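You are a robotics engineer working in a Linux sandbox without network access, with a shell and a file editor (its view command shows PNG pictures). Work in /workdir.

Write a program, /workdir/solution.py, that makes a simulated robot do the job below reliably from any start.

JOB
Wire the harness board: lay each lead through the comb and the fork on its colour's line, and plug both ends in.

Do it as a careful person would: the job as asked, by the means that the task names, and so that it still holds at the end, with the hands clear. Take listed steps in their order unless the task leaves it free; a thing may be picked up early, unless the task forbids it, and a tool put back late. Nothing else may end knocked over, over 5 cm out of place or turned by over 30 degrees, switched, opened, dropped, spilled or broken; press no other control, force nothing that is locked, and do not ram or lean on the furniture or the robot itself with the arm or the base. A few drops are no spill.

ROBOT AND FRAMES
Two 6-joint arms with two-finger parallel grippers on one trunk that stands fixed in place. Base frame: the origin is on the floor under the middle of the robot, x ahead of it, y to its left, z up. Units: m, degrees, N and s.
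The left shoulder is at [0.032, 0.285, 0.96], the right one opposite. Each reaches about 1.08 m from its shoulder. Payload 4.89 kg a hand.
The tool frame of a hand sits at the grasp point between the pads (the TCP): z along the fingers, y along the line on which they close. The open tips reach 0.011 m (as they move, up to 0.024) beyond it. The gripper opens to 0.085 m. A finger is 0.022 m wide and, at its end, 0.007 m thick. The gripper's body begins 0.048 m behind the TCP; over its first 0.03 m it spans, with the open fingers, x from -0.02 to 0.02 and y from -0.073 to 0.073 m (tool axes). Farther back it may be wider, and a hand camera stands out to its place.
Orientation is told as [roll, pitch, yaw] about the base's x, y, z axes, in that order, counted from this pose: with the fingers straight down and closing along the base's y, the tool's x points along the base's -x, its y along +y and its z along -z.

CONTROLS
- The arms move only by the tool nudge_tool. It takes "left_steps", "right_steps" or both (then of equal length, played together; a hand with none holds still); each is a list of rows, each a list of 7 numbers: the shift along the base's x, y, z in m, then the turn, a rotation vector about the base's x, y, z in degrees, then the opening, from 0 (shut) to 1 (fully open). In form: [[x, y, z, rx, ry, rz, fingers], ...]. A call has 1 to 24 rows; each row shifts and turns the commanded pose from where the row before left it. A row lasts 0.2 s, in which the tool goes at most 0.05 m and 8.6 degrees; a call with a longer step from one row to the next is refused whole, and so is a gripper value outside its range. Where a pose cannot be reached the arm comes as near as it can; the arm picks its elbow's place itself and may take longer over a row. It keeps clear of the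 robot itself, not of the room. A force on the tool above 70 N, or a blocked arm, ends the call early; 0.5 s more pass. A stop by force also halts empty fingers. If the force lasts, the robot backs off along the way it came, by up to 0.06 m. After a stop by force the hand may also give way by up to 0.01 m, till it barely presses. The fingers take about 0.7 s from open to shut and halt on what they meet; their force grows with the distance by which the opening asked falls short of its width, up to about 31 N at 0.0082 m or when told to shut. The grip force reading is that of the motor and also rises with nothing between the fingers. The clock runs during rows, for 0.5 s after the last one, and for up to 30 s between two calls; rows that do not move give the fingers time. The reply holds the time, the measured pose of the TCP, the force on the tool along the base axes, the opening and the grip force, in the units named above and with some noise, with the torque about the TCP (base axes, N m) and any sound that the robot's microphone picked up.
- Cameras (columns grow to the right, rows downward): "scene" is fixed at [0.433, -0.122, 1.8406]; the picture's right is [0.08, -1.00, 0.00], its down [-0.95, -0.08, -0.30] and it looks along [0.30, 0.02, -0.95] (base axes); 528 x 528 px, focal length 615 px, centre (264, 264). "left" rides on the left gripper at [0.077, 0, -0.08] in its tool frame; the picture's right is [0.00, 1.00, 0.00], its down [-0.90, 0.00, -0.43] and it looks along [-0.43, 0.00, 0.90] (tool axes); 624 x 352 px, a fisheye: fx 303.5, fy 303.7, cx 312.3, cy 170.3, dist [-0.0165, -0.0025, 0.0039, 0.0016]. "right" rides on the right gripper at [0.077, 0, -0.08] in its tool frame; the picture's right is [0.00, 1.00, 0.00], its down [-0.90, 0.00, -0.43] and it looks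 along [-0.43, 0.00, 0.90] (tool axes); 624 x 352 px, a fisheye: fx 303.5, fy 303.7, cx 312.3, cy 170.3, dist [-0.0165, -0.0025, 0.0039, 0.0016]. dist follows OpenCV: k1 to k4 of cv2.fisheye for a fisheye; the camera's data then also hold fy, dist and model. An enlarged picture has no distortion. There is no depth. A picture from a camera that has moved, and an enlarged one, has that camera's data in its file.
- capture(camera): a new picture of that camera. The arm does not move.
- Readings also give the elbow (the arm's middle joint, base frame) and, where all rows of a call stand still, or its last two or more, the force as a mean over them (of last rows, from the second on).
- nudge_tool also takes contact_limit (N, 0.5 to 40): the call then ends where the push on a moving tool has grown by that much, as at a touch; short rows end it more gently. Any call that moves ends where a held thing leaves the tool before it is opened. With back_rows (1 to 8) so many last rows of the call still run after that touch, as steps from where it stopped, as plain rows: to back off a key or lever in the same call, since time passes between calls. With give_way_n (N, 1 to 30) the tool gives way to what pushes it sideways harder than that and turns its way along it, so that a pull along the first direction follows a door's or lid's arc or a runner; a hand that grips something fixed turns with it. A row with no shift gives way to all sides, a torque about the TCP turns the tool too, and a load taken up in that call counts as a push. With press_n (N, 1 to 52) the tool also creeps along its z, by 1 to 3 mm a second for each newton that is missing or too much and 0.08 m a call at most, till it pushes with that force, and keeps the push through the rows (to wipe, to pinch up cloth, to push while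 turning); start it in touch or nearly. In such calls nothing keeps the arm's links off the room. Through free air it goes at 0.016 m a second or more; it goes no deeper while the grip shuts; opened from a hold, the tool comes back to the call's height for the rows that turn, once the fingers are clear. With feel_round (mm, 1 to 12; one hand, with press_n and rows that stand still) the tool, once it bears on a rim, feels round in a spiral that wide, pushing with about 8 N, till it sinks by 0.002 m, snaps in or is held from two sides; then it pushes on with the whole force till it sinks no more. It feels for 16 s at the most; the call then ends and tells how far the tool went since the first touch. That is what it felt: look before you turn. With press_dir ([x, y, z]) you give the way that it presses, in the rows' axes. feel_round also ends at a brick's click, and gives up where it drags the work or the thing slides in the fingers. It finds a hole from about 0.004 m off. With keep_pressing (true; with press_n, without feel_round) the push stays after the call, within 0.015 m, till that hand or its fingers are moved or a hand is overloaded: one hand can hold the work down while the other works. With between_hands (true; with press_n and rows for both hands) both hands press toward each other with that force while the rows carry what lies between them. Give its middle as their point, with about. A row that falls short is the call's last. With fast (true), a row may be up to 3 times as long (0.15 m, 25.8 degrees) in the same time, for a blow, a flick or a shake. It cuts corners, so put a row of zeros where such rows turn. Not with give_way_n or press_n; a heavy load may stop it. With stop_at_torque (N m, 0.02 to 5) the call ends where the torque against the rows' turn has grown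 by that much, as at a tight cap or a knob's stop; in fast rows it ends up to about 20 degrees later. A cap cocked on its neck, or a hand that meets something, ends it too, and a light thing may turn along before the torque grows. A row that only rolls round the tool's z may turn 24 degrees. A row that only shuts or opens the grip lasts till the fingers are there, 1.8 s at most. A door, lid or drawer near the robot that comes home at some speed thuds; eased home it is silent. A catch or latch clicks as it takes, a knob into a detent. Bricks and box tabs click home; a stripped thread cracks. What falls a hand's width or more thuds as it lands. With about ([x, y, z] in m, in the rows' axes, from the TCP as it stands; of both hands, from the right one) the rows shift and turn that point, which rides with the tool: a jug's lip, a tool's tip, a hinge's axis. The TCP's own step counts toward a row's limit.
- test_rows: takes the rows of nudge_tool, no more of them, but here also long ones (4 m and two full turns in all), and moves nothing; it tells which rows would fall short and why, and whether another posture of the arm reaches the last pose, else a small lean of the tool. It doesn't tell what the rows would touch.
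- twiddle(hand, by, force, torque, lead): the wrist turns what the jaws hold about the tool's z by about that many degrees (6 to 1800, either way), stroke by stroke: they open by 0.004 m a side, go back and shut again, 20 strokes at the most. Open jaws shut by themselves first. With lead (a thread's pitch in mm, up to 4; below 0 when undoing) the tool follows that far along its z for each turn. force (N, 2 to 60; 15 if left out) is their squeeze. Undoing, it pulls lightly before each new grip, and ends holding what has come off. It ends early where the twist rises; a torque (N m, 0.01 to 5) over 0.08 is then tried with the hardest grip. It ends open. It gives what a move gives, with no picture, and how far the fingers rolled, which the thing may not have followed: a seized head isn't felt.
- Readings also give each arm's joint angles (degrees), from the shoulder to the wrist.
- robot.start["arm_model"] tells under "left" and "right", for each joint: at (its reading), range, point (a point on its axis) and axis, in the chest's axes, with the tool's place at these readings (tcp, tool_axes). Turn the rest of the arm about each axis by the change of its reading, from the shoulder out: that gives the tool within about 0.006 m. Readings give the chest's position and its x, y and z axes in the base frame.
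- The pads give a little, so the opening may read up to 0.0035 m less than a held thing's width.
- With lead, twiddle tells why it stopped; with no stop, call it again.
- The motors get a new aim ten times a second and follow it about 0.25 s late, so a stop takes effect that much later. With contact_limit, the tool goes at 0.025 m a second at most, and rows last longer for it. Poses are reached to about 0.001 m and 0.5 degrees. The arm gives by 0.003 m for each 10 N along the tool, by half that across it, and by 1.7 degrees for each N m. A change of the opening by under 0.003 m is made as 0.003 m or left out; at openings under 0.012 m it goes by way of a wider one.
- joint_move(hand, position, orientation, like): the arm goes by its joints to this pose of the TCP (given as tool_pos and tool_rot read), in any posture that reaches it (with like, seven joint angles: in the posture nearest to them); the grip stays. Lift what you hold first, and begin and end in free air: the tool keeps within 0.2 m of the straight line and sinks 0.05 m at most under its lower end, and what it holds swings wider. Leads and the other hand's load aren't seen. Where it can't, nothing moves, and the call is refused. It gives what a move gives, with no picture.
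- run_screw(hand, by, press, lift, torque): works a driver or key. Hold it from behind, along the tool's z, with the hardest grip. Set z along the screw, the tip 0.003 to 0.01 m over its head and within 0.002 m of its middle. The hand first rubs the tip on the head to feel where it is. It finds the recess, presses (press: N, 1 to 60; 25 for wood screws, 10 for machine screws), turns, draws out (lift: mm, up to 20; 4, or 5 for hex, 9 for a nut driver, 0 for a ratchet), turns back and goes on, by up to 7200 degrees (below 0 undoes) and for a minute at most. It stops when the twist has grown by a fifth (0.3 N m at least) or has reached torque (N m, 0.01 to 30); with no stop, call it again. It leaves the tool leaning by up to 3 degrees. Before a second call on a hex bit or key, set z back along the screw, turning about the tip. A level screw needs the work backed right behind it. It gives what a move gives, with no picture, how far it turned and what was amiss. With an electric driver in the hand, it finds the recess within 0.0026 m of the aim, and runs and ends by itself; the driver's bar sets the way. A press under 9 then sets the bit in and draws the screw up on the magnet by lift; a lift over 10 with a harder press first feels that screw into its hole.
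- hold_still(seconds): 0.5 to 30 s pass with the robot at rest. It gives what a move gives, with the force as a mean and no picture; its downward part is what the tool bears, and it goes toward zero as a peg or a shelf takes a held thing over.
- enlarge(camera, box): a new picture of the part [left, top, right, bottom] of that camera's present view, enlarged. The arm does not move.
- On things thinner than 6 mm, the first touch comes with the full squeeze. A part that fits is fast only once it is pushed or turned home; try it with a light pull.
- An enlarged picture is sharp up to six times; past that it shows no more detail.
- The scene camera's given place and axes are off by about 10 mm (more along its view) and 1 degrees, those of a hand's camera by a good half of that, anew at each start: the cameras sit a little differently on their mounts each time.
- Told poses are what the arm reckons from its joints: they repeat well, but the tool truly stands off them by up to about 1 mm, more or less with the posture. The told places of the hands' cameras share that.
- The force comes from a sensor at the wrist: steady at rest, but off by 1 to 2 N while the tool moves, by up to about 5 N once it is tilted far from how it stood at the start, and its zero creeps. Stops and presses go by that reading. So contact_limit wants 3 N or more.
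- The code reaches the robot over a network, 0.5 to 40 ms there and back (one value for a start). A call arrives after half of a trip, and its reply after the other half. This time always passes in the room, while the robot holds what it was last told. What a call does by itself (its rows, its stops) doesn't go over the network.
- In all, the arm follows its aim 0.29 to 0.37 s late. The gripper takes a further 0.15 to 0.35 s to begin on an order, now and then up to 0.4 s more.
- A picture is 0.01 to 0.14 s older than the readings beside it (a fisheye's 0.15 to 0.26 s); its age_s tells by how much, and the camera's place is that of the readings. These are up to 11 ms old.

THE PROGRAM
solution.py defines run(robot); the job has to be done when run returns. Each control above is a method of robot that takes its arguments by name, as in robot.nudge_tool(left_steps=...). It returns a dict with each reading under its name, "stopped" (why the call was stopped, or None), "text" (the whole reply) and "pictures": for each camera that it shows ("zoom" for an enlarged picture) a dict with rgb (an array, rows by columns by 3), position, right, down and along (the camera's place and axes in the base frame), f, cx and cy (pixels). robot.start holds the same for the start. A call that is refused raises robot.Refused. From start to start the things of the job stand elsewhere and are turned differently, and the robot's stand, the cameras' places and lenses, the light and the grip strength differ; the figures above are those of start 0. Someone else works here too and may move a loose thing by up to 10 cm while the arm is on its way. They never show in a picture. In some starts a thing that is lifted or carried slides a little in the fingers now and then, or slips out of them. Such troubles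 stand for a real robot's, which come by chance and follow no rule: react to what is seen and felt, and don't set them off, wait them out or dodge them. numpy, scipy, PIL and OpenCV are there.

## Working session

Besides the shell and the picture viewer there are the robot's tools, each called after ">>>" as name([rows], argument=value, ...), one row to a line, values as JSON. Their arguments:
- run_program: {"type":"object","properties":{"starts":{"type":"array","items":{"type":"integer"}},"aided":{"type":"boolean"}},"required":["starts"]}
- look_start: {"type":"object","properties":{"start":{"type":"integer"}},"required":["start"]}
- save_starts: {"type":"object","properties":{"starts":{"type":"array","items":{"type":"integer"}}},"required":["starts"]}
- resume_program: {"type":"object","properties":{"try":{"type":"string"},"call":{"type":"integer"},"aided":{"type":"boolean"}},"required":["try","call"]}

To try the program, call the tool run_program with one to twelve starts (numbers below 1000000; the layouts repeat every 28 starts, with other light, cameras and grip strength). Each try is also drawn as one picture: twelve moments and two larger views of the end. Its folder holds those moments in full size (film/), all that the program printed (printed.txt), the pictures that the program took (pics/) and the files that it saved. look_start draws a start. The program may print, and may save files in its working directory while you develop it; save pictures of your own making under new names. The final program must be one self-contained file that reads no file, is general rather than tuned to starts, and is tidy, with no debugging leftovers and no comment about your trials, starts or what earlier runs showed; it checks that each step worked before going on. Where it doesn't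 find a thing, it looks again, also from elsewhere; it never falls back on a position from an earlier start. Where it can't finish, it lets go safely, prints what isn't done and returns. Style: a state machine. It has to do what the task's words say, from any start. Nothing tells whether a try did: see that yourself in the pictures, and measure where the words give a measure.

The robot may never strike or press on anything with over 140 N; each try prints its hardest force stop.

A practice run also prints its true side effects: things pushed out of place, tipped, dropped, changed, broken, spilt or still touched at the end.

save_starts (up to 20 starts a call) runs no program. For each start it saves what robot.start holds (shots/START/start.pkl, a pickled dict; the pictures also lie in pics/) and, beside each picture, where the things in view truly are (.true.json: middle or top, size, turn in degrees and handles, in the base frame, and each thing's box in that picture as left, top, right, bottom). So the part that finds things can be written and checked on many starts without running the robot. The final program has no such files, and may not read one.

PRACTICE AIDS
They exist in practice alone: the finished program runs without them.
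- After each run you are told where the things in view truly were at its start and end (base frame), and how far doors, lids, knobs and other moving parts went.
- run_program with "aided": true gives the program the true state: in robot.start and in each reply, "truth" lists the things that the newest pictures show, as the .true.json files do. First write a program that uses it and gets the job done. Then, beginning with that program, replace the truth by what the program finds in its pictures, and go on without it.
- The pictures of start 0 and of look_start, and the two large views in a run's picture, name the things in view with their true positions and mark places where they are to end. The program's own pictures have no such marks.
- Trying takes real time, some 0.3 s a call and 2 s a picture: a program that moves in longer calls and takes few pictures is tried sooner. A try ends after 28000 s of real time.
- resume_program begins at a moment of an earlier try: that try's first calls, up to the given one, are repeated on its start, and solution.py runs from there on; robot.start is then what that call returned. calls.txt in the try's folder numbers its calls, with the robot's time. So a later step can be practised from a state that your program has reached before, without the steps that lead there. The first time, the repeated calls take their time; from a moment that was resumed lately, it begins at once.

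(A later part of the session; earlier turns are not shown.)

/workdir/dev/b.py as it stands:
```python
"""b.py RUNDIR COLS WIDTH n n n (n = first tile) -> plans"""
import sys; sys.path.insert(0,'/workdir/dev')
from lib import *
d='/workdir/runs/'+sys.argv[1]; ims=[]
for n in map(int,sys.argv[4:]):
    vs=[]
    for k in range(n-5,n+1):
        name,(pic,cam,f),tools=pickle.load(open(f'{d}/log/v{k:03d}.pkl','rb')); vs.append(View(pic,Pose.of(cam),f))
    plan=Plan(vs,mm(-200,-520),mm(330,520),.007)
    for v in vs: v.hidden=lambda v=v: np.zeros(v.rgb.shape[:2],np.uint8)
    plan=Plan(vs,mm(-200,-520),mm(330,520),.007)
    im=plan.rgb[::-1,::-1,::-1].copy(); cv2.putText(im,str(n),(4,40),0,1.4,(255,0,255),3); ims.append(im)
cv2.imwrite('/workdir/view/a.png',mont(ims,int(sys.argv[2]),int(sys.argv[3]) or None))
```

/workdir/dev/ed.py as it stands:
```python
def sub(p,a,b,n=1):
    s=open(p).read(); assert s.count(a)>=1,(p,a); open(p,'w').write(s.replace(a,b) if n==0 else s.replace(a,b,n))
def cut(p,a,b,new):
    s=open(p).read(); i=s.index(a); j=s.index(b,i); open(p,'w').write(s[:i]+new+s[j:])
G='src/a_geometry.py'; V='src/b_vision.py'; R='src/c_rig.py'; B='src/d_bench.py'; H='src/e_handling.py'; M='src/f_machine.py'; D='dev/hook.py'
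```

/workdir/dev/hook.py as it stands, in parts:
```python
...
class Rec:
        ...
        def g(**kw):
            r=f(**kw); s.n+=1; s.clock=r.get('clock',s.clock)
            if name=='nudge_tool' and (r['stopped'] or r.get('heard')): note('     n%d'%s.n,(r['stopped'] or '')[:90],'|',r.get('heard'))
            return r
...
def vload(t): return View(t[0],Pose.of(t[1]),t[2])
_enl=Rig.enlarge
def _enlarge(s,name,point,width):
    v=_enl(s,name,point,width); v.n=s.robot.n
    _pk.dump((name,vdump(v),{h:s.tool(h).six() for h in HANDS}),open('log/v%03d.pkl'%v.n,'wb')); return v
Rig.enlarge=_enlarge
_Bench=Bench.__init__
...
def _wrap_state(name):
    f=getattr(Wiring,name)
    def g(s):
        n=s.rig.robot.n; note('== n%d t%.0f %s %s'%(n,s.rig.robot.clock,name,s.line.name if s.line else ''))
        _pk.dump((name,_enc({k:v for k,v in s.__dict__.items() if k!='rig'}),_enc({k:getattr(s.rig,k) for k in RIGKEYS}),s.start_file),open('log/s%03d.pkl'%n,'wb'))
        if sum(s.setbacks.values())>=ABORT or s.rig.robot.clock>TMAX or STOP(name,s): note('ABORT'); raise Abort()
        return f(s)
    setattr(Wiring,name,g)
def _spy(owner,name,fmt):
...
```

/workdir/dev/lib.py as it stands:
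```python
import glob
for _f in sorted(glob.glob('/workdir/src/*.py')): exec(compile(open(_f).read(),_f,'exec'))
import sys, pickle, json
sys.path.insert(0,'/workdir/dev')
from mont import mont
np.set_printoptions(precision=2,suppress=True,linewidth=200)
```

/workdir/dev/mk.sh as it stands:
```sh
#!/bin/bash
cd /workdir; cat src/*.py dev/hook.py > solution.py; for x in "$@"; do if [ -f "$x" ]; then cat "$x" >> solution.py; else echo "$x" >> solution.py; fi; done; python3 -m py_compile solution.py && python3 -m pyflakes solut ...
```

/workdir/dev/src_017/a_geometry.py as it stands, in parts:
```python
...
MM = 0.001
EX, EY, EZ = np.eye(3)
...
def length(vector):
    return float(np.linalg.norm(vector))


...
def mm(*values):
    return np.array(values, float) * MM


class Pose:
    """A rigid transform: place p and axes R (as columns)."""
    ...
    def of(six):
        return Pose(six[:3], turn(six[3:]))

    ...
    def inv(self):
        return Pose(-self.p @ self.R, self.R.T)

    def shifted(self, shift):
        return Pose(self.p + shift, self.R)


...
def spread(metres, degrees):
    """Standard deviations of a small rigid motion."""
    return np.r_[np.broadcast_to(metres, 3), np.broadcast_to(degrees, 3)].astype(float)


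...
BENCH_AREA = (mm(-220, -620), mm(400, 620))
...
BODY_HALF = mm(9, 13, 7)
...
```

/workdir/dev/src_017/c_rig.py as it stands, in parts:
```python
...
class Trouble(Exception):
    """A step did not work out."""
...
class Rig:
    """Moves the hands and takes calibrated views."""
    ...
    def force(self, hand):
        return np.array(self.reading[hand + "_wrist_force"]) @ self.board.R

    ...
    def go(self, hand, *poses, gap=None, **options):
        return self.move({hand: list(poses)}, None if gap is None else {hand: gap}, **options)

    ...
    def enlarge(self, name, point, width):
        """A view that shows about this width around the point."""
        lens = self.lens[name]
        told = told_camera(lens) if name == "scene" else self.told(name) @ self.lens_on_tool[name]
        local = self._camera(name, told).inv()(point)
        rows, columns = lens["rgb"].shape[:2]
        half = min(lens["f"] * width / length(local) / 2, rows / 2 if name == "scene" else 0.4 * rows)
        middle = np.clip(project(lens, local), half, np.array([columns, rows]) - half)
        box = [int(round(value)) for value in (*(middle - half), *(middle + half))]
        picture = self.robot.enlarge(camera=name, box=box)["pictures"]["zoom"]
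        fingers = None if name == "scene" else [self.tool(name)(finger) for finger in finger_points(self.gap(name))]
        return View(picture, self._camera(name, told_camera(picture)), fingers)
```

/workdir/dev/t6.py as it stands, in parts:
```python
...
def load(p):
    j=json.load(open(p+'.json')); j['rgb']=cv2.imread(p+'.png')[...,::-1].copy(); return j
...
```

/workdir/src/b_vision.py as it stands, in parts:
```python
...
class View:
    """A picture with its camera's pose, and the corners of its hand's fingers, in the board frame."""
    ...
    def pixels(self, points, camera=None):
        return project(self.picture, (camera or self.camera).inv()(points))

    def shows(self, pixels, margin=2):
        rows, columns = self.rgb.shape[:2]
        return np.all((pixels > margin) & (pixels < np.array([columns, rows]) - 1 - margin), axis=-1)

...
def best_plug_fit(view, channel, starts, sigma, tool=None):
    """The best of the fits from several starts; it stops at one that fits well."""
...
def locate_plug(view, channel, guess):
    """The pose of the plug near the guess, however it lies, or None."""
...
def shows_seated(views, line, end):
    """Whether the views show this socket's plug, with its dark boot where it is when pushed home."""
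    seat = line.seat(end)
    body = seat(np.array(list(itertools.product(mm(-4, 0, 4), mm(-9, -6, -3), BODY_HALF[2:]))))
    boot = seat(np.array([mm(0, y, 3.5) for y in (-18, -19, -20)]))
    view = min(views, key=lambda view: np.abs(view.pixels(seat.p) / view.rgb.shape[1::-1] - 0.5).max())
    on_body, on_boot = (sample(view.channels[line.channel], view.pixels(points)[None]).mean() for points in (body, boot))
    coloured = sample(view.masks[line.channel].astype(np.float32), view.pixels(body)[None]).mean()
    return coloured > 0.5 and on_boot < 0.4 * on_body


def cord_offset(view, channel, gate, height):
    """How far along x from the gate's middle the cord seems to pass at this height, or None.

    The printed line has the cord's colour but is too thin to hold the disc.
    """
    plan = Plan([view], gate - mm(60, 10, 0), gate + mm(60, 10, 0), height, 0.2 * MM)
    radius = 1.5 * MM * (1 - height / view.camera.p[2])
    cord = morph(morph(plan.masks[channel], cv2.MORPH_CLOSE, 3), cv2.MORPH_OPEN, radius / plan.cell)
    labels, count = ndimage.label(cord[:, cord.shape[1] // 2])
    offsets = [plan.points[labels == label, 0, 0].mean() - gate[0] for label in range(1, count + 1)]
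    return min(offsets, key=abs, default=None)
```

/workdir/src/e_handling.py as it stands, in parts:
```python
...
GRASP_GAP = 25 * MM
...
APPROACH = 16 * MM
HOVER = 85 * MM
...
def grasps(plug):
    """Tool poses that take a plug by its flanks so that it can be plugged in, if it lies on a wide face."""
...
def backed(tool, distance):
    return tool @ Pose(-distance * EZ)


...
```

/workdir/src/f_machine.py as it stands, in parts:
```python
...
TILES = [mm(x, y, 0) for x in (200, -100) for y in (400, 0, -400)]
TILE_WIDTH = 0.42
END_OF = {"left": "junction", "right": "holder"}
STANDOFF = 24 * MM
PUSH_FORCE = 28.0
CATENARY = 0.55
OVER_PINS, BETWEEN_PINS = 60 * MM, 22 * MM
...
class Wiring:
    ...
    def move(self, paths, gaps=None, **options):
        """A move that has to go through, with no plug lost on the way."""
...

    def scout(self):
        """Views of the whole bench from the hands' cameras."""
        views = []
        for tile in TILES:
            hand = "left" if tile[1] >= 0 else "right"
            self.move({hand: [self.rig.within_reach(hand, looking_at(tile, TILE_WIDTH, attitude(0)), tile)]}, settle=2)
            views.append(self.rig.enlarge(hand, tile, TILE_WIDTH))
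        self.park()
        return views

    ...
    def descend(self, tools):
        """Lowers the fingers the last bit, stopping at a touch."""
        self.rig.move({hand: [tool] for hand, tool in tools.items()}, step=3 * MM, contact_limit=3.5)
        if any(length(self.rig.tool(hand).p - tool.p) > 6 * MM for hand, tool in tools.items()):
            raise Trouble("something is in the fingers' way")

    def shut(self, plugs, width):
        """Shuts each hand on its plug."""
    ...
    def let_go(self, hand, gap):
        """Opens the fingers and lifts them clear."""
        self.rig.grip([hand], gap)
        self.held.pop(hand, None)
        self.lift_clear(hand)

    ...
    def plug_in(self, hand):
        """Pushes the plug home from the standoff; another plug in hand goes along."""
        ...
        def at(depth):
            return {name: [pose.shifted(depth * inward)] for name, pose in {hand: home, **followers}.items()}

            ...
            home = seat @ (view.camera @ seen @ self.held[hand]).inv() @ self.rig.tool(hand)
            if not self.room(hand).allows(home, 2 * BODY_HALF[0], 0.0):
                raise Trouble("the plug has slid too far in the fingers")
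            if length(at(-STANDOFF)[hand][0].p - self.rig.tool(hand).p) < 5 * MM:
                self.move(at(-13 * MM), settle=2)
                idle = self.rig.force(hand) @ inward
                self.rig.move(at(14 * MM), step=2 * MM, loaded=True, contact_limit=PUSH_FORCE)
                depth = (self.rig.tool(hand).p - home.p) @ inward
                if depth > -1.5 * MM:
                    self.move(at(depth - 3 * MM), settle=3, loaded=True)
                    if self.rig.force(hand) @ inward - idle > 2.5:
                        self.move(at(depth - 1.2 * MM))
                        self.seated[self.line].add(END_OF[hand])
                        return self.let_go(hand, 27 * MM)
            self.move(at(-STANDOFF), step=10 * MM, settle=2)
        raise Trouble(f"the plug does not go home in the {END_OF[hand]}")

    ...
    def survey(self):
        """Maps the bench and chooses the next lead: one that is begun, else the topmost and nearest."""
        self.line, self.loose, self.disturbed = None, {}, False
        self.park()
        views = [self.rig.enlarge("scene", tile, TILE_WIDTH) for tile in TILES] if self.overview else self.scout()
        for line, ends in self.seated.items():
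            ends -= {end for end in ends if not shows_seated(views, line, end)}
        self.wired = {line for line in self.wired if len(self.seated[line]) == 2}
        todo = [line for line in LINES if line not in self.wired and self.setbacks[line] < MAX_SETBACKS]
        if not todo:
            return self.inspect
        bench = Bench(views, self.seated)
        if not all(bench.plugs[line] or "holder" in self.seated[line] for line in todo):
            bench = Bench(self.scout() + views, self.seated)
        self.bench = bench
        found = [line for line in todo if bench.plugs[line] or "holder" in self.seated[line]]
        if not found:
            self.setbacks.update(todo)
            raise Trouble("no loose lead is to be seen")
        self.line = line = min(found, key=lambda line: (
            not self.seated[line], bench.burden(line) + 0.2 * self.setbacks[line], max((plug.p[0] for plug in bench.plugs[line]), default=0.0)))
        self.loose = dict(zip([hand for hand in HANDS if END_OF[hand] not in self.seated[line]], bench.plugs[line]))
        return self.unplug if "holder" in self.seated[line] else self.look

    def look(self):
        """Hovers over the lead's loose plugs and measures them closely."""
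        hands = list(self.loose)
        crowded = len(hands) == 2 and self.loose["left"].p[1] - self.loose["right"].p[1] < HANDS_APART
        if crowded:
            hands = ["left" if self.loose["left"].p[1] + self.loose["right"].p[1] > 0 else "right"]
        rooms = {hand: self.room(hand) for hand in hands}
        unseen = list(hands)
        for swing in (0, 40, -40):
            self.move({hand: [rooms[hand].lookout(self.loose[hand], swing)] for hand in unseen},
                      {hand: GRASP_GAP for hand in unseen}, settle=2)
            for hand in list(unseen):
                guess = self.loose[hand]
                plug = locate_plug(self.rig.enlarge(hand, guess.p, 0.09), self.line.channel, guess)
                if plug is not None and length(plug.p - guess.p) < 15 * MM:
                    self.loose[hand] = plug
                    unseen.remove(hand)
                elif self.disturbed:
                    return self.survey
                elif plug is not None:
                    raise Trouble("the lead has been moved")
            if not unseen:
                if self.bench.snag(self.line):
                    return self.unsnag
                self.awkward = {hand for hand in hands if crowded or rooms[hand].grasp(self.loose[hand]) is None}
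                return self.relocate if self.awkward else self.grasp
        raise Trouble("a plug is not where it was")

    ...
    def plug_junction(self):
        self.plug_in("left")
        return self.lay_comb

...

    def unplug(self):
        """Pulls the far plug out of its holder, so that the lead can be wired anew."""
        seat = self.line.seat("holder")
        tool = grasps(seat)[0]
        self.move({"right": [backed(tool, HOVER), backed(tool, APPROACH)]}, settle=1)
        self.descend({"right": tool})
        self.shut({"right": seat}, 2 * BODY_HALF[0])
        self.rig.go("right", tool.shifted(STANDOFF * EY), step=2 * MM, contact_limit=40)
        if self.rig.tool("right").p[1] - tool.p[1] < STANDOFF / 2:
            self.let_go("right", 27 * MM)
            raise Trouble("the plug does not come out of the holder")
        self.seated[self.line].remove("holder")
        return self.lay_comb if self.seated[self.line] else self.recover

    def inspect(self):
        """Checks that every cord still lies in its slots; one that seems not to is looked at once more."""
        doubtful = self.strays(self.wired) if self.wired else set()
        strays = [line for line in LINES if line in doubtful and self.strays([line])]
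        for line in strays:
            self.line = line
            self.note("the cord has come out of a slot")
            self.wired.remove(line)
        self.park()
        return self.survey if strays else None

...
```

View /workdir/view/b.png

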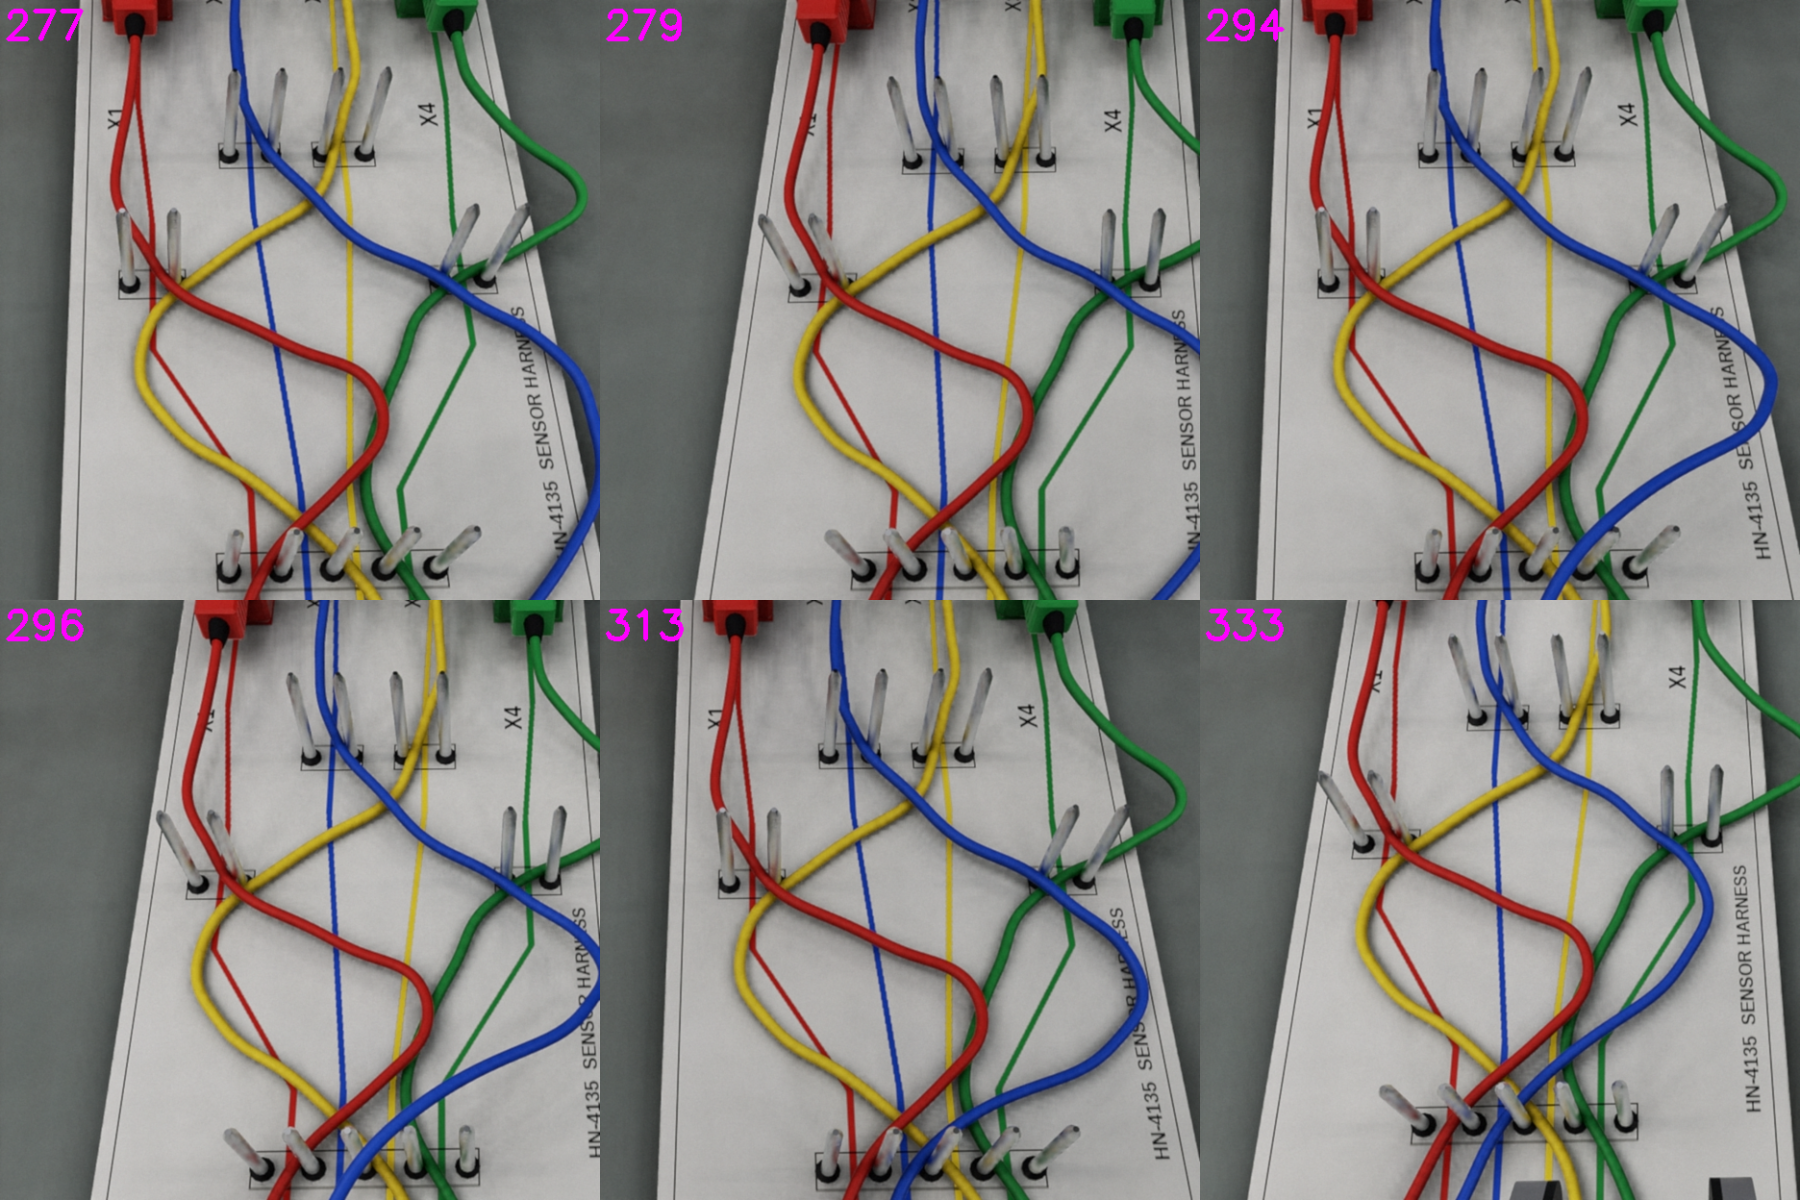

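View /workdir/view/a.png

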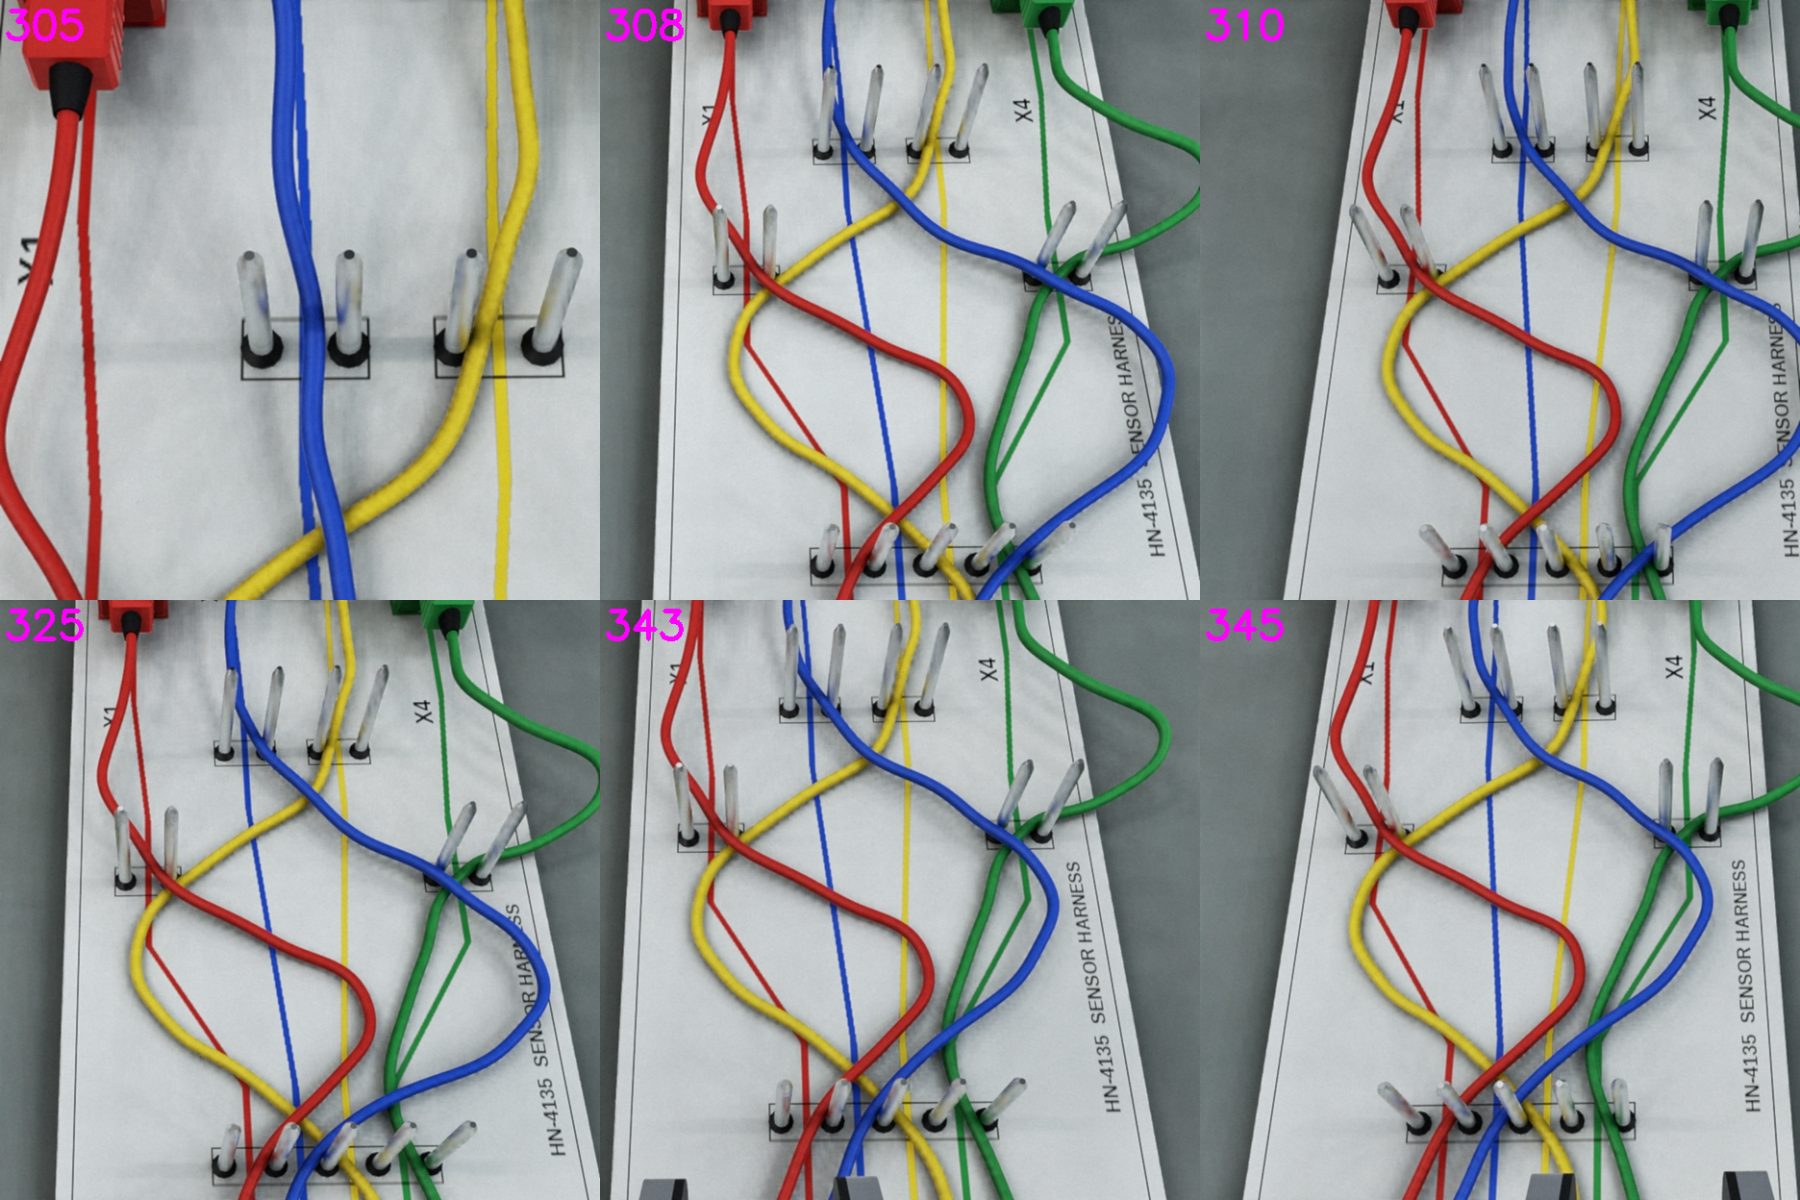

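```bash
cd /workdir && rm -rf dev/src_018 && cp -r src dev/src_018 && python3 - <<'E'
exec(open('dev/ed.py').read())
cut(R,'''        box = [int(round(value)) for value in (*(middle - half), *(middle + half))]''','''        fingers = None if name''','''        return self.zoom(name, middle, half)

    def zoom(self, name, middle, half):
        """A view of a square of the camera's pixels."""
        box = [int(round(value)) for value in (*(middle - half), *(middle + half))]
        picture = self.robot.enlarge(camera=name, box=box)["pictures"]["zoom"]
''')
sub(M,'''    def scout(self):''','''    def overlook(self):
        """Overlapping views of the bench from the scene camera."""
        size = np.array(self.overview.rgb.shape[1::-1])
        half = size.min() / 5
        bench = self.overview.pixels(np.array([(x, y, 0.0) for x, y in itertools.product(*np.linspace(*BENCH_AREA, 20).T)]))
        middles = map(np.array, itertools.product(*np.linspace(half, size - half, 3).T))
        return [self.rig.zoom("scene", middle, half) for middle in middles
                if np.abs(bench - middle).max(axis=1).min() < 0.7 * half]

    def scout(self):''')
sub(M,'''[self.rig.enlarge("scene", tile, TILE_WIDTH) for tile in TILES] if self.overview else self.scout()''','''self.overlook() if self.overview else self.scout()''')
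sub(M,'''                if depth > -1.5 * MM:
                    self.move(at(depth - 3 * MM), settle=3, loaded=True)
                    if self.rig.force(hand) @ inward - idle > 2.5:
                        self.move(at(depth - 1.2 * MM))
''','''                for pull in PULLS if depth > -1.5 * MM else ():
                    self.move(at(depth - pull), settle=3, loaded=True)
                    if self.rig.force(hand) @ inward - idle > PULL_FORCE:
                        self.move(at(depth - 1.2 * MM))
''')
sub(M,'''PUSH_FORCE = 28.0
''','''PUSH_FORCE, PULL_FORCE = 28.0, 2.5
PULLS = mm(3, 4.5, 6, 7.5)
''')
sub(V,'''    on_body, on_boot =''','''    if not view.shows(view.pixels(boot)).all():
        return True
    on_body, on_boot =''')
sub(V,'''def cord_offset(''','''def sticks_in(view, line, end):
    """Whether a close view shows a plug with its nose in this socket."""
    seat = line.seat(end)
    starts = [seat @ Pose(-out * EY) for out in mm(0, 4, 8)]
    plug, share = best_plug_fit(view, line.channel, starts, spread(mm(1, 3, 1), 4))
    aside, ahead, over = seat.inv()(plug.p)
    return share > 0.5 and math.hypot(aside, over) < 4 * MM and ahead > -10 * MM


def cord_offset(''')
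sub(M,'''                plug = locate_plug(self.rig.enlarge(hand, guess.p, 0.09), self.line.channel, guess)
''','''                view = self.rig.enlarge(hand, guess.p, 0.09)
                if length(guess.p - self.line.seat(END_OF[hand]).p) < 35 * MM and sticks_in(view, self.line, END_OF[hand]):
                    return functools.partial(self.unplug, hand)
                plug = locate_plug(view, self.line.channel, guess)
''')
sub(M,'''        return self.unplug if "holder" in self.seated[line] else self.look''','''        return functools.partial(self.unplug, "right") if "holder" in self.seated[line] else self.look''')
cut(M,'''    def unplug(self):''','''    def inspect(self):''','''    def unplug(self, hand):
        """Pulls a plug out of its socket, to be plugged in anew."""
        seat = self.line.seat(END_OF[hand])
        tool, inward = grasps(seat)[0], seat.R[:, 1]
        self.move({hand: [backed(tool, HOVER), backed(tool, APPROACH)]}, {hand: GRASP_GAP}, settle=1)
        self.descend({hand: tool})
        self.shut({hand: seat}, 2 * BODY_HALF[0])
        self.rig.go(hand, tool.shifted(-STANDOFF * inward), step=2 * MM, contact_limit=40)
        if (tool.p - self.rig.tool(hand).p) @ inward < STANDOFF / 2:
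            self.let_go(hand, 27 * MM)
            raise Trouble(f"the plug does not come out of the {END_OF[hand]}")
        self.seated[self.line].discard(END_OF[hand])
        if hand == "left":
            return self.plug_junction
        return self.lay_comb if self.seated[self.line] else self.recover

''')
sub(M,'''        self.plug_in("left")
        return self.lay_comb''','''        self.plug_in("left")
        return self.lay_comb if self.held else self.survey''')
# dev hook
sub(D,'''_enl=Rig.enlarge
def _enlarge(s,name,point,width):
    v=_enl(s,name,point,width)''','''_enl=Rig.zoom
def _enlarge(s,name,point,width):
    v=_enl(s,name,point,width)''')
sub(D,'Rig.enlarge=_enlarge','Rig.zoom=_enlarge')
sub(D,'''    def g(s):
        n=s.rig.robot.n;''','''    def g(s,*a):
        n=s.rig.robot.n;''')
sub(D,'''        return f(s)
''','''        return f(s,*a)
''')
s=open('dev/b.py').read()
s=s.replace('''    for k in range(n-5,n+1):
        name,(pic,cam,f),tools=pickle.load(open(f'{d}/log/v{k:03d}.pkl','rb')); vs.append(View(pic,Pose.of(cam),f))''','''    for k in range(n+2,n+11):
        try: name,(pic,cam,f),tools=pickle.load(open(f'{d}/log/v{k:03d}.pkl','rb'))
        except Exception: break
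        vs.append(View(pic,Pose.of(cam),f))''').replace('(n = first tile)','(n = survey call number)')
open('dev/b.py','w').write(s)
E
grep -n "def lay_slack" -A16 src/f_machine.py; bash dev/mk.sh "ABORT=6" "TMAX=1000"
```

```text
446:    def lay_slack(self):
447-        """Brings the plug before its holder by way of one side, so that the spare cord lies down flat."""
448-        line = self.line
449-        free = line.cord_length - length(line.comb - line.seat("junction")(BOOT_END)) - length(line.fork - line.comb)
450-        way = unit(line.fork - line.comb)
451-        ready = line.seat("holder").shifted(STANDOFF * EY)
452-        plugs = [plug_at(line.fork + (free - 24 * MM) * way + 60 * MM * EZ, way, 10),
453-                 ready.shifted(mm(30 * np.sign(way[0]), -12, 22))]
454-        self.move({"right": [self.holding("right", plug) for plug in plugs] + [ready @ self.held["right"].inv()]},
455-                  step=20 * MM, settle=2)
456-        if self.strays([line]):
457-            return self.lay_again("the cord has come out of a slot")
458-        return self.plug_holder
459-
460-    def plug_holder(self):
461-        self.plug_in("right")
462-        self.wired.add(self.line)
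```

>>> run_program(starts=[1,9,11,12,14,15,16,17,18,19])

```text
start 1: the program ran to its end; ended at 280 s after 245 calls; force stops 0; side effects: none; picture: runs/021_start1/film.png
truly, at the start (base frame, m): sensor lead middle [0.941, -0.028, 0.744]; lead plug middle [0.95, 0.216, 0.747], turned 0.0 degrees; lead plug middle [0.944, -0.271, 0.747], turned -171.0 degrees; sensor lead middle [0.947, 0.042, 0.743]; lead plug middle [0.905, 0.321, 0.747], turned 8.0 degrees; lead plug middle [0.984, -0.237, 0.747], turned -175.0 degrees; sensor lead middle [0.917, -0.155, 0.743]; lead plug middle [0.918, 0.127, 0.747], turned 0.0 degrees; lead plug middle [0.915, -0.437, 0.747], turned 180.0 degrees; sensor lead middle [0.643, -0.072, 0.743]; lead plug middle [0.638, 0.172, 0.747], turned 1.0 degrees; lead plug middle [0.648, -0.317, 0.747], turned -179.0 degrees
truly, at the end (base frame, m): sensor lead middle [0.816, -0.022, 0.761]; lead plug middle [0.838, 0.192, 0.772], turned 0.0 degrees; lead plug middle [0.846, -0.227, 0.772], turned 180.0 degrees; sensor lead middle [0.776, -0.056, 0.761]; lead plug middle [0.798, 0.192, 0.772], turned 1.0 degrees; lead plug middle [0.801, -0.302, 0.771], turned 180.0 degrees; sensor lead middle [0.78, -0.056, 0.758]; lead plug middle [0.758, 0.192, 0.772], turned 0.0 degrees; lead plug middle [0.755, -0.302, 0.771], turned -180.0 degrees; sensor lead middle [0.721, -0.03, 0.758]; lead plug middle [0.718, 0.192, 0.771], turned 1.0 degrees; lead plug middle [0.71, -0.227, 0.771], turned -179.0 degrees
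All four leads are wired.

start 9: the program ran to its end; ended at 348 s after 298 calls; force stops 1, the hardest at 70 N; side effects: hb yellow lead b is still touched; picture: runs/021_start9/film.png
truly, at the start (base frame, m): sensor lead middle [0.993, -0.05, 0.743]; lead plug middle [0.993, 0.194, 0.747], turned 0.0 degrees; lead plug middle [0.993, -0.294, 0.747], turned 180.0 degrees; sensor lead middle [1.064, -0.123, 0.743]; lead plug middle [1.083, 0.158, 0.747], turned -4.0 degrees; lead plug middle [1.043, -0.405, 0.747], turned 176.0 degrees; sensor lead middle [0.957, -0.102, 0.743]; lead plug middle [0.939, 0.18, 0.747], turned 3.0 degrees; lead plug middle [0.974, -0.383, 0.747], turned -177.0 degrees; sensor lead middle [0.678, -0.066, 0.743]; lead plug middle [0.675, 0.179, 0.747], turned 1.0 degrees; lead plug middle [0.68, -0.31, 0.747], turned -179.0 degrees
truly, at the end (base frame, m): sensor lead middle [0.993, -0.05, 0.743]; lead plug middle [0.993, 0.194, 0.747], turned 0.0 degrees; lead plug middle [0.993, -0.294, 0.747], turned 180.0 degrees; sensor lead middle [1.064, -0.123, 0.743]; lead plug middle [1.083, 0.158, 0.747], turned -4.0 degrees; lead plug middle [1.043, -0.405, 0.747], turned 176.0 degrees; sensor lead middle [0.836, -0.045, 0.759]; lead plug middle [0.808, 0.192, 0.772], turned -1.0 degrees; lead plug middle [0.804, -0.278, 0.772], turned -179.0 degrees; sensor lead middle [0.771, -0.03, 0.759]; lead plug middle [0.768, 0.192, 0.772], turned 1.0 degrees; lead plug middle [0.76, -0.227, 0.772], turned -180.0 degrees; wiring chart middle [1.21, -0.111, 0.873], turned -93.0 degrees
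yellow: stopped in row 11 (right hand): the force on the tool passed its limit at 70 N (the readings are from after the stop); the commanded pose is now the measured one
yellow: the socket cannot be made out
yellow: the socket cannot be made out
yellow: the socket cannot be made out
yellow: the socket cannot be made out
yellow: the socket cannot be made out

start 11: the program ran to its end; ended at 322 s after 279 calls; force stops 0; side effects: none; picture: runs/021_start11/film.png
truly, at the start (base frame, m): sensor lead middle [0.944, 0.037, 0.743]; lead plug middle [0.941, 0.281, 0.747], turned 1.0 degrees; lead plug middle [0.948, -0.208, 0.747], turned -179.0 degrees; sensor lead middle [0.986, 0.079, 0.743]; lead plug middle [0.972, 0.36, 0.747], turned 3.0 degrees; lead plug middle [0.999, -0.203, 0.747], turned -177.0 degrees; sensor lead middle [0.886, -0.003, 0.743]; lead plug middle [0.884, 0.279, 0.747], turned 0.0 degrees; lead plug middle [0.888, -0.285, 0.747], turned -180.0 degrees; sensor lead middle [0.648, 0.021, 0.743]; lead plug middle [0.647, 0.265, 0.747], turned 0.0 degrees; lead plug middle [0.647, -0.224, 0.747], turned 180.0 degrees
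truly, at the end (base frame, m): sensor lead middle [0.816, 0.029, 0.762]; lead plug middle [0.838, 0.242, 0.772], turned 0.0 degrees; lead plug middle [0.846, -0.177, 0.772], turned 180.0 degrees; sensor lead middle [0.776, -0.006, 0.761]; lead plug middle [0.798, 0.242, 0.772], turned 0.0 degrees; lead plug middle [0.801, -0.252, 0.772], turned 180.0 degrees; sensor lead middle [0.78, -0.006, 0.759]; lead plug middle [0.758, 0.242, 0.772], turned 0.0 degrees; lead plug middle [0.755, -0.252, 0.772], turned -180.0 degrees; sensor lead middle [0.721, 0.02, 0.759]; lead plug middle [0.718, 0.242, 0.772], turned 0.0 degrees; lead plug middle [0.71, -0.177, 0.772], turned -180.0 degrees
All four leads are wired.

start 12: the program ran to its end; ended at 482 s after 402 calls; force stops 1, the hardest at 70 N; side effects: hb blue lead b is still touched; picture: runs/021_start12/film.png
truly, at the start (base frame, m): sensor lead middle [0.943, -0.05, 0.743]; lead plug middle [0.943, 0.194, 0.747], turned 0.0 degrees; lead plug middle [0.943, -0.295, 0.747], turned 180.0 degrees; sensor lead middle [0.979, -0.05, 0.743]; lead plug middle [0.979, 0.232, 0.747], turned 0.0 degrees; lead plug middle [0.979, -0.332, 0.747], turned 180.0 degrees; sensor lead middle [0.896, -0.085, 0.743]; lead plug middle [0.909, 0.196, 0.747], turned -3.0 degrees; lead plug middle [0.882, -0.367, 0.747], turned 177.0 degrees; sensor lead middle [0.65, 0.064, 0.743]; lead plug middle [0.635, 0.308, 0.747], turned 3.0 degrees; lead plug middle [0.665, -0.18, 0.747], turned -177.0 degrees
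truly, at the end (base frame, m): sensor lead middle [0.817, -0.023, 0.762]; lead plug middle [0.838, 0.192, 0.772], turned 0.0 degrees; lead plug middle [0.846, -0.227, 0.772], turned 179.0 degrees; sensor lead middle [0.768, -0.043, 0.761]; lead plug middle [0.798, 0.192, 0.772], turned 0.0 degrees; lead plug middle [0.801, -0.276, 0.773], turned -180.0 degrees; sensor lead middle [0.78, -0.056, 0.759]; lead plug middle [0.758, 0.192, 0.772], turned 0.0 degrees; lead plug middle [0.755, -0.302, 0.772], turned -180.0 degrees; sensor lead middle [0.721, -0.03, 0.759]; lead plug middle [0.718, 0.192, 0.772], turned 0.0 degrees; lead plug middle [0.71, -0.227, 0.772], turned -179.0 degrees; wiring chart middle [1.14, 0.044, 0.873], turned -102.0 degrees
yellow: stopped in row 10 (right hand): the force on the tool passed its limit at 70 N (the readings are from after the stop); the commanded pose is now the measured one
blue: the cord has come out of a slot
blue: the cord has come out of a slot
blue: the cord has come out of a slot
blue: the cord has come out of a slot
blue: the cord has come out of a slot

start 14: the program ran to its end; ended at 322 s after 267 calls; force stops 0; side effects: none; picture: runs/021_start14/film.png
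truly, at the start (base frame, m): sensor lead middle [0.943, 0.0, 0.743]; lead plug middle [0.943, 0.244, 0.747], turned 0.0 degrees; lead plug middle [0.943, -0.245, 0.747], turned 180.0 degrees; sensor lead middle [0.959, 0.121, 0.743]; lead plug middle [0.953, 0.403, 0.747], turned 1.0 degrees; lead plug middle [0.964, -0.161, 0.747], turned -179.0 degrees; sensor lead middle [0.901, 0.04, 0.743]; lead plug middle [0.917, 0.322, 0.747], turned -3.0 degrees; lead plug middle [0.885, -0.241, 0.747], turned 177.0 degrees; sensor lead middle [0.637, -0.038, 0.743]; lead plug middle [0.63, 0.207, 0.747], turned 1.0 degrees; lead plug middle [0.643, -0.282, 0.747], turned -179.0 degrees
truly, at the end (base frame, m): sensor lead middle [0.816, 0.028, 0.761]; lead plug middle [0.838, 0.241, 0.772], turned -1.0 degrees; lead plug middle [0.846, -0.177, 0.771], turned 180.0 degrees; sensor lead middle [0.776, -0.006, 0.761]; lead plug middle [0.798, 0.242, 0.771], turned 0.0 degrees; lead plug middle [0.801, -0.252, 0.771], turned 180.0 degrees; sensor lead middle [0.78, -0.006, 0.758]; lead plug middle [0.758, 0.242, 0.771], turned 0.0 degrees; lead plug middle [0.755, -0.252, 0.771], turned -180.0 degrees; sensor lead middle [0.721, 0.02, 0.758]; lead plug middle [0.718, 0.242, 0.771], turned 1.0 degrees; lead plug middle [0.71, -0.177, 0.771], turned -179.0 degrees
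All four leads are wired.

start 15: the program ran to its end; ended at 303 s after 248 calls; force stops 0; side effects: none; picture: runs/021_start15/film.png
truly, at the start (base frame, m): sensor lead middle [0.945, 0.039, 0.743]; lead plug middle [0.944, 0.284, 0.747], turned 0.0 degrees; lead plug middle [0.946, -0.205, 0.747], turned -180.0 degrees; sensor lead middle [0.978, 0.01, 0.743]; lead plug middle [0.992, 0.291, 0.747], turned -3.0 degrees; lead plug middle [0.963, -0.272, 0.747], turned 177.0 degrees; sensor lead middle [0.898, -0.096, 0.743]; lead plug middle [0.916, 0.186, 0.747], turned -8.0 degrees; lead plug middle [0.871, -0.376, 0.747], turned 168.0 degrees; sensor lead middle [0.655, 0.105, 0.743]; lead plug middle [0.638, 0.349, 0.747], turned 4.0 degrees; lead plug middle [0.671, -0.139, 0.747], turned -176.0 degrees
truly, at the end (base frame, m): sensor lead middle [0.816, 0.029, 0.762]; lead plug middle [0.838, 0.242, 0.772], turned 0.0 degrees; lead plug middle [0.846, -0.177, 0.772], turned 180.0 degrees; sensor lead middle [0.776, -0.006, 0.761]; lead plug middle [0.798, 0.242, 0.772], turned 0.0 degrees; lead plug middle [0.801, -0.252, 0.772], turned -180.0 degrees; sensor lead middle [0.78, -0.006, 0.759]; lead plug middle [0.758, 0.242, 0.772], turned 0.0 degrees; lead plug middle [0.755, -0.252, 0.772], turned -180.0 degrees; sensor lead middle [0.721, 0.02, 0.759]; lead plug middle [0.718, 0.242, 0.772], turned 0.0 degrees; lead plug middle [0.71, -0.177, 0.772], turned -180.0 degrees
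All four leads are wired.

start 16: the program ran to its end; ended at 325 s after 270 calls; force stops 0; side effects: none; picture: runs/021_start16/film.png
truly, at the start (base frame, m): sensor lead middle [0.909, -0.108, 0.745]; lead plug middle [0.928, 0.132, 0.747], turned 4.0 degrees; lead plug middle [0.873, -0.348, 0.747], turned 175.0 degrees; sensor lead middle [0.971, -0.027, 0.743]; lead plug middle [0.978, 0.255, 0.747], turned -1.0 degrees; lead plug middle [0.964, -0.309, 0.747], turned 179.0 degrees; sensor lead middle [0.896, 0.07, 0.743]; lead plug middle [0.9, 0.351, 0.747], turned 0.0 degrees; lead plug middle [0.896, -0.211, 0.747], turned 177.0 degrees; sensor lead middle [0.649, 0.008, 0.743]; lead plug middle [0.64, 0.252, 0.747], turned 2.0 degrees; lead plug middle [0.656, -0.237, 0.747], turned -178.0 degrees
truly, at the end (base frame, m): sensor lead middle [0.82, 0.026, 0.759]; lead plug middle [0.838, 0.242, 0.772], turned 0.0 degrees; lead plug middle [0.846, -0.177, 0.771], turned 179.0 degrees; sensor lead middle [0.775, -0.006, 0.762]; lead plug middle [0.798, 0.242, 0.771], turned 0.0 degrees; lead plug middle [0.801, -0.252, 0.771], turned -180.0 degrees; sensor lead middle [0.78, -0.006, 0.76]; lead plug middle [0.758, 0.241, 0.771], turned 0.0 degrees; lead plug middle [0.755, -0.252, 0.771], turned 180.0 degrees; sensor lead middle [0.721, 0.02, 0.758]; lead plug middle [0.718, 0.242, 0.771], turned 1.0 degrees; lead plug middle [0.71, -0.177, 0.771], turned -180.0 degrees
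All four leads are wired.

start 17: the program ran to its end; ended at 304 s after 251 calls; force stops 0; side effects: none; picture: runs/021_start17/film.png
truly, at the start (base frame, m): sensor lead middle [0.945, -0.012, 0.743]; lead plug middle [0.945, 0.233, 0.747], turned 0.0 degrees; lead plug middle [0.945, -0.256, 0.747], turned -180.0 degrees; sensor lead middle [0.896, -0.123, 0.743]; lead plug middle [0.887, 0.159, 0.747], turned 2.0 degrees; lead plug middle [0.927, -0.403, 0.747], turned -175.0 degrees; sensor lead middle [0.909, 0.114, 0.743]; lead plug middle [0.892, 0.396, 0.747], turned 3.0 degrees; lead plug middle [0.922, -0.168, 0.747], turned -178.0 degrees; sensor lead middle [0.65, -0.061, 0.743]; lead plug middle [0.64, 0.183, 0.747], turned 2.0 degrees; lead plug middle [0.66, -0.305, 0.747], turned -178.0 degrees
truly, at the end (base frame, m): sensor lead middle [0.816, 0.028, 0.761]; lead plug middle [0.838, 0.242, 0.772], turned 0.0 degrees; lead plug middle [0.846, -0.177, 0.771], turned 180.0 degrees; sensor lead middle [0.776, -0.006, 0.761]; lead plug middle [0.798, 0.242, 0.771], turned 0.0 degrees; lead plug middle [0.801, -0.252, 0.771], turned -180.0 degrees; sensor lead middle [0.78, -0.006, 0.758]; lead plug middle [0.758, 0.242, 0.771], turned -1.0 degrees; lead plug middle [0.755, -0.252, 0.771], turned -180.0 degrees; sensor lead middle [0.721, 0.02, 0.758]; lead plug middle [0.718, 0.242, 0.771], turned 0.0 degrees; lead plug middle [0.71, -0.177, 0.771], turned -179.0 degrees
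All four leads are wired.

start 18: the program ran to its end; ended at 499 s after 415 calls; force stops 0; side effects: none; picture: runs/021_start18/film.png
truly, at the start (base frame, m): sensor lead middle [0.944, -0.123, 0.743]; lead plug middle [0.944, 0.122, 0.747], turned 0.0 degrees; lead plug middle [0.943, -0.367, 0.747], turned 180.0 degrees; sensor lead middle [1.005, -0.154, 0.743]; lead plug middle [1.003, 0.128, 0.747], turned 0.0 degrees; lead plug middle [1.006, -0.436, 0.747], turned -180.0 degrees; sensor lead middle [0.889, -0.153, 0.743]; lead plug middle [0.893, 0.129, 0.747], turned -1.0 degrees; lead plug middle [0.885, -0.435, 0.747], turned 179.0 degrees; sensor lead middle [0.658, -0.031, 0.743]; lead plug middle [0.67, 0.213, 0.747], turned -3.0 degrees; lead plug middle [0.645, -0.275, 0.747], turned 177.0 degrees
truly, at the end (base frame, m): sensor lead middle [0.816, -0.072, 0.761]; lead plug middle [0.838, 0.142, 0.772], turned 0.0 degrees; lead plug middle [0.846, -0.277, 0.771], turned 180.0 degrees; sensor lead middle [0.775, -0.106, 0.761]; lead plug middle [0.798, 0.142, 0.772], turned 0.0 degrees; lead plug middle [0.801, -0.352, 0.772], turned 180.0 degrees; sensor lead middle [0.78, -0.106, 0.758]; lead plug middle [0.758, 0.142, 0.771], turned -1.0 degrees; lead plug middle [0.755, -0.352, 0.771], turned -179.0 degrees; sensor lead middle [0.72, -0.08, 0.758]; lead plug middle [0.718, 0.142, 0.772], turned 1.0 degrees; lead plug middle [0.71, -0.277, 0.771], turned -180.0 degrees
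blue: the cord has come out of a slot
red: the cord has come out of a slot
red: the plug has slid too far in the fingers
All four leads are wired.

start 19: the program ran to its end; ended at 374 s after 297 calls; force stops 0; side effects: none; picture: runs/021_start19/film.png
truly, at the start (base frame, m): sensor lead middle [0.945, -0.051, 0.743]; lead plug middle [0.958, 0.193, 0.747], turned -6.0 degrees; lead plug middle [0.943, -0.296, 0.747], turned 180.0 degrees; sensor lead middle [0.998, 0.042, 0.743]; lead plug middle [1.004, 0.323, 0.747], turned -1.0 degrees; lead plug middle [0.992, -0.24, 0.747], turned 179.0 degrees; sensor lead middle [0.921, -0.014, 0.743]; lead plug middle [0.948, 0.267, 0.747], turned -8.0 degrees; lead plug middle [0.906, -0.295, 0.747], turned 176.0 degrees; sensor lead middle [0.668, -0.064, 0.743]; lead plug middle [0.668, 0.18, 0.747], turned 0.0 degrees; lead plug middle [0.666, -0.309, 0.747], turned 180.0 degrees
truly, at the end (base frame, m): sensor lead middle [0.816, -0.022, 0.761]; lead plug middle [0.838, 0.192, 0.772], turned 0.0 degrees; lead plug middle [0.846, -0.227, 0.771], turned 180.0 degrees; sensor lead middle [0.776, -0.056, 0.761]; lead plug middle [0.798, 0.192, 0.772], turned 0.0 degrees; lead plug middle [0.801, -0.302, 0.771], turned 180.0 degrees; sensor lead middle [0.78, -0.056, 0.758]; lead plug middle [0.758, 0.192, 0.772], turned 0.0 degrees; lead plug middle [0.755, -0.302, 0.771], turned -180.0 degrees; sensor lead middle [0.721, -0.03, 0.758]; lead plug middle [0.718, 0.192, 0.772], turned 1.0 degrees; lead plug middle [0.71, -0.227, 0.771], turned -180.0 degrees
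All four leads are wired.
```

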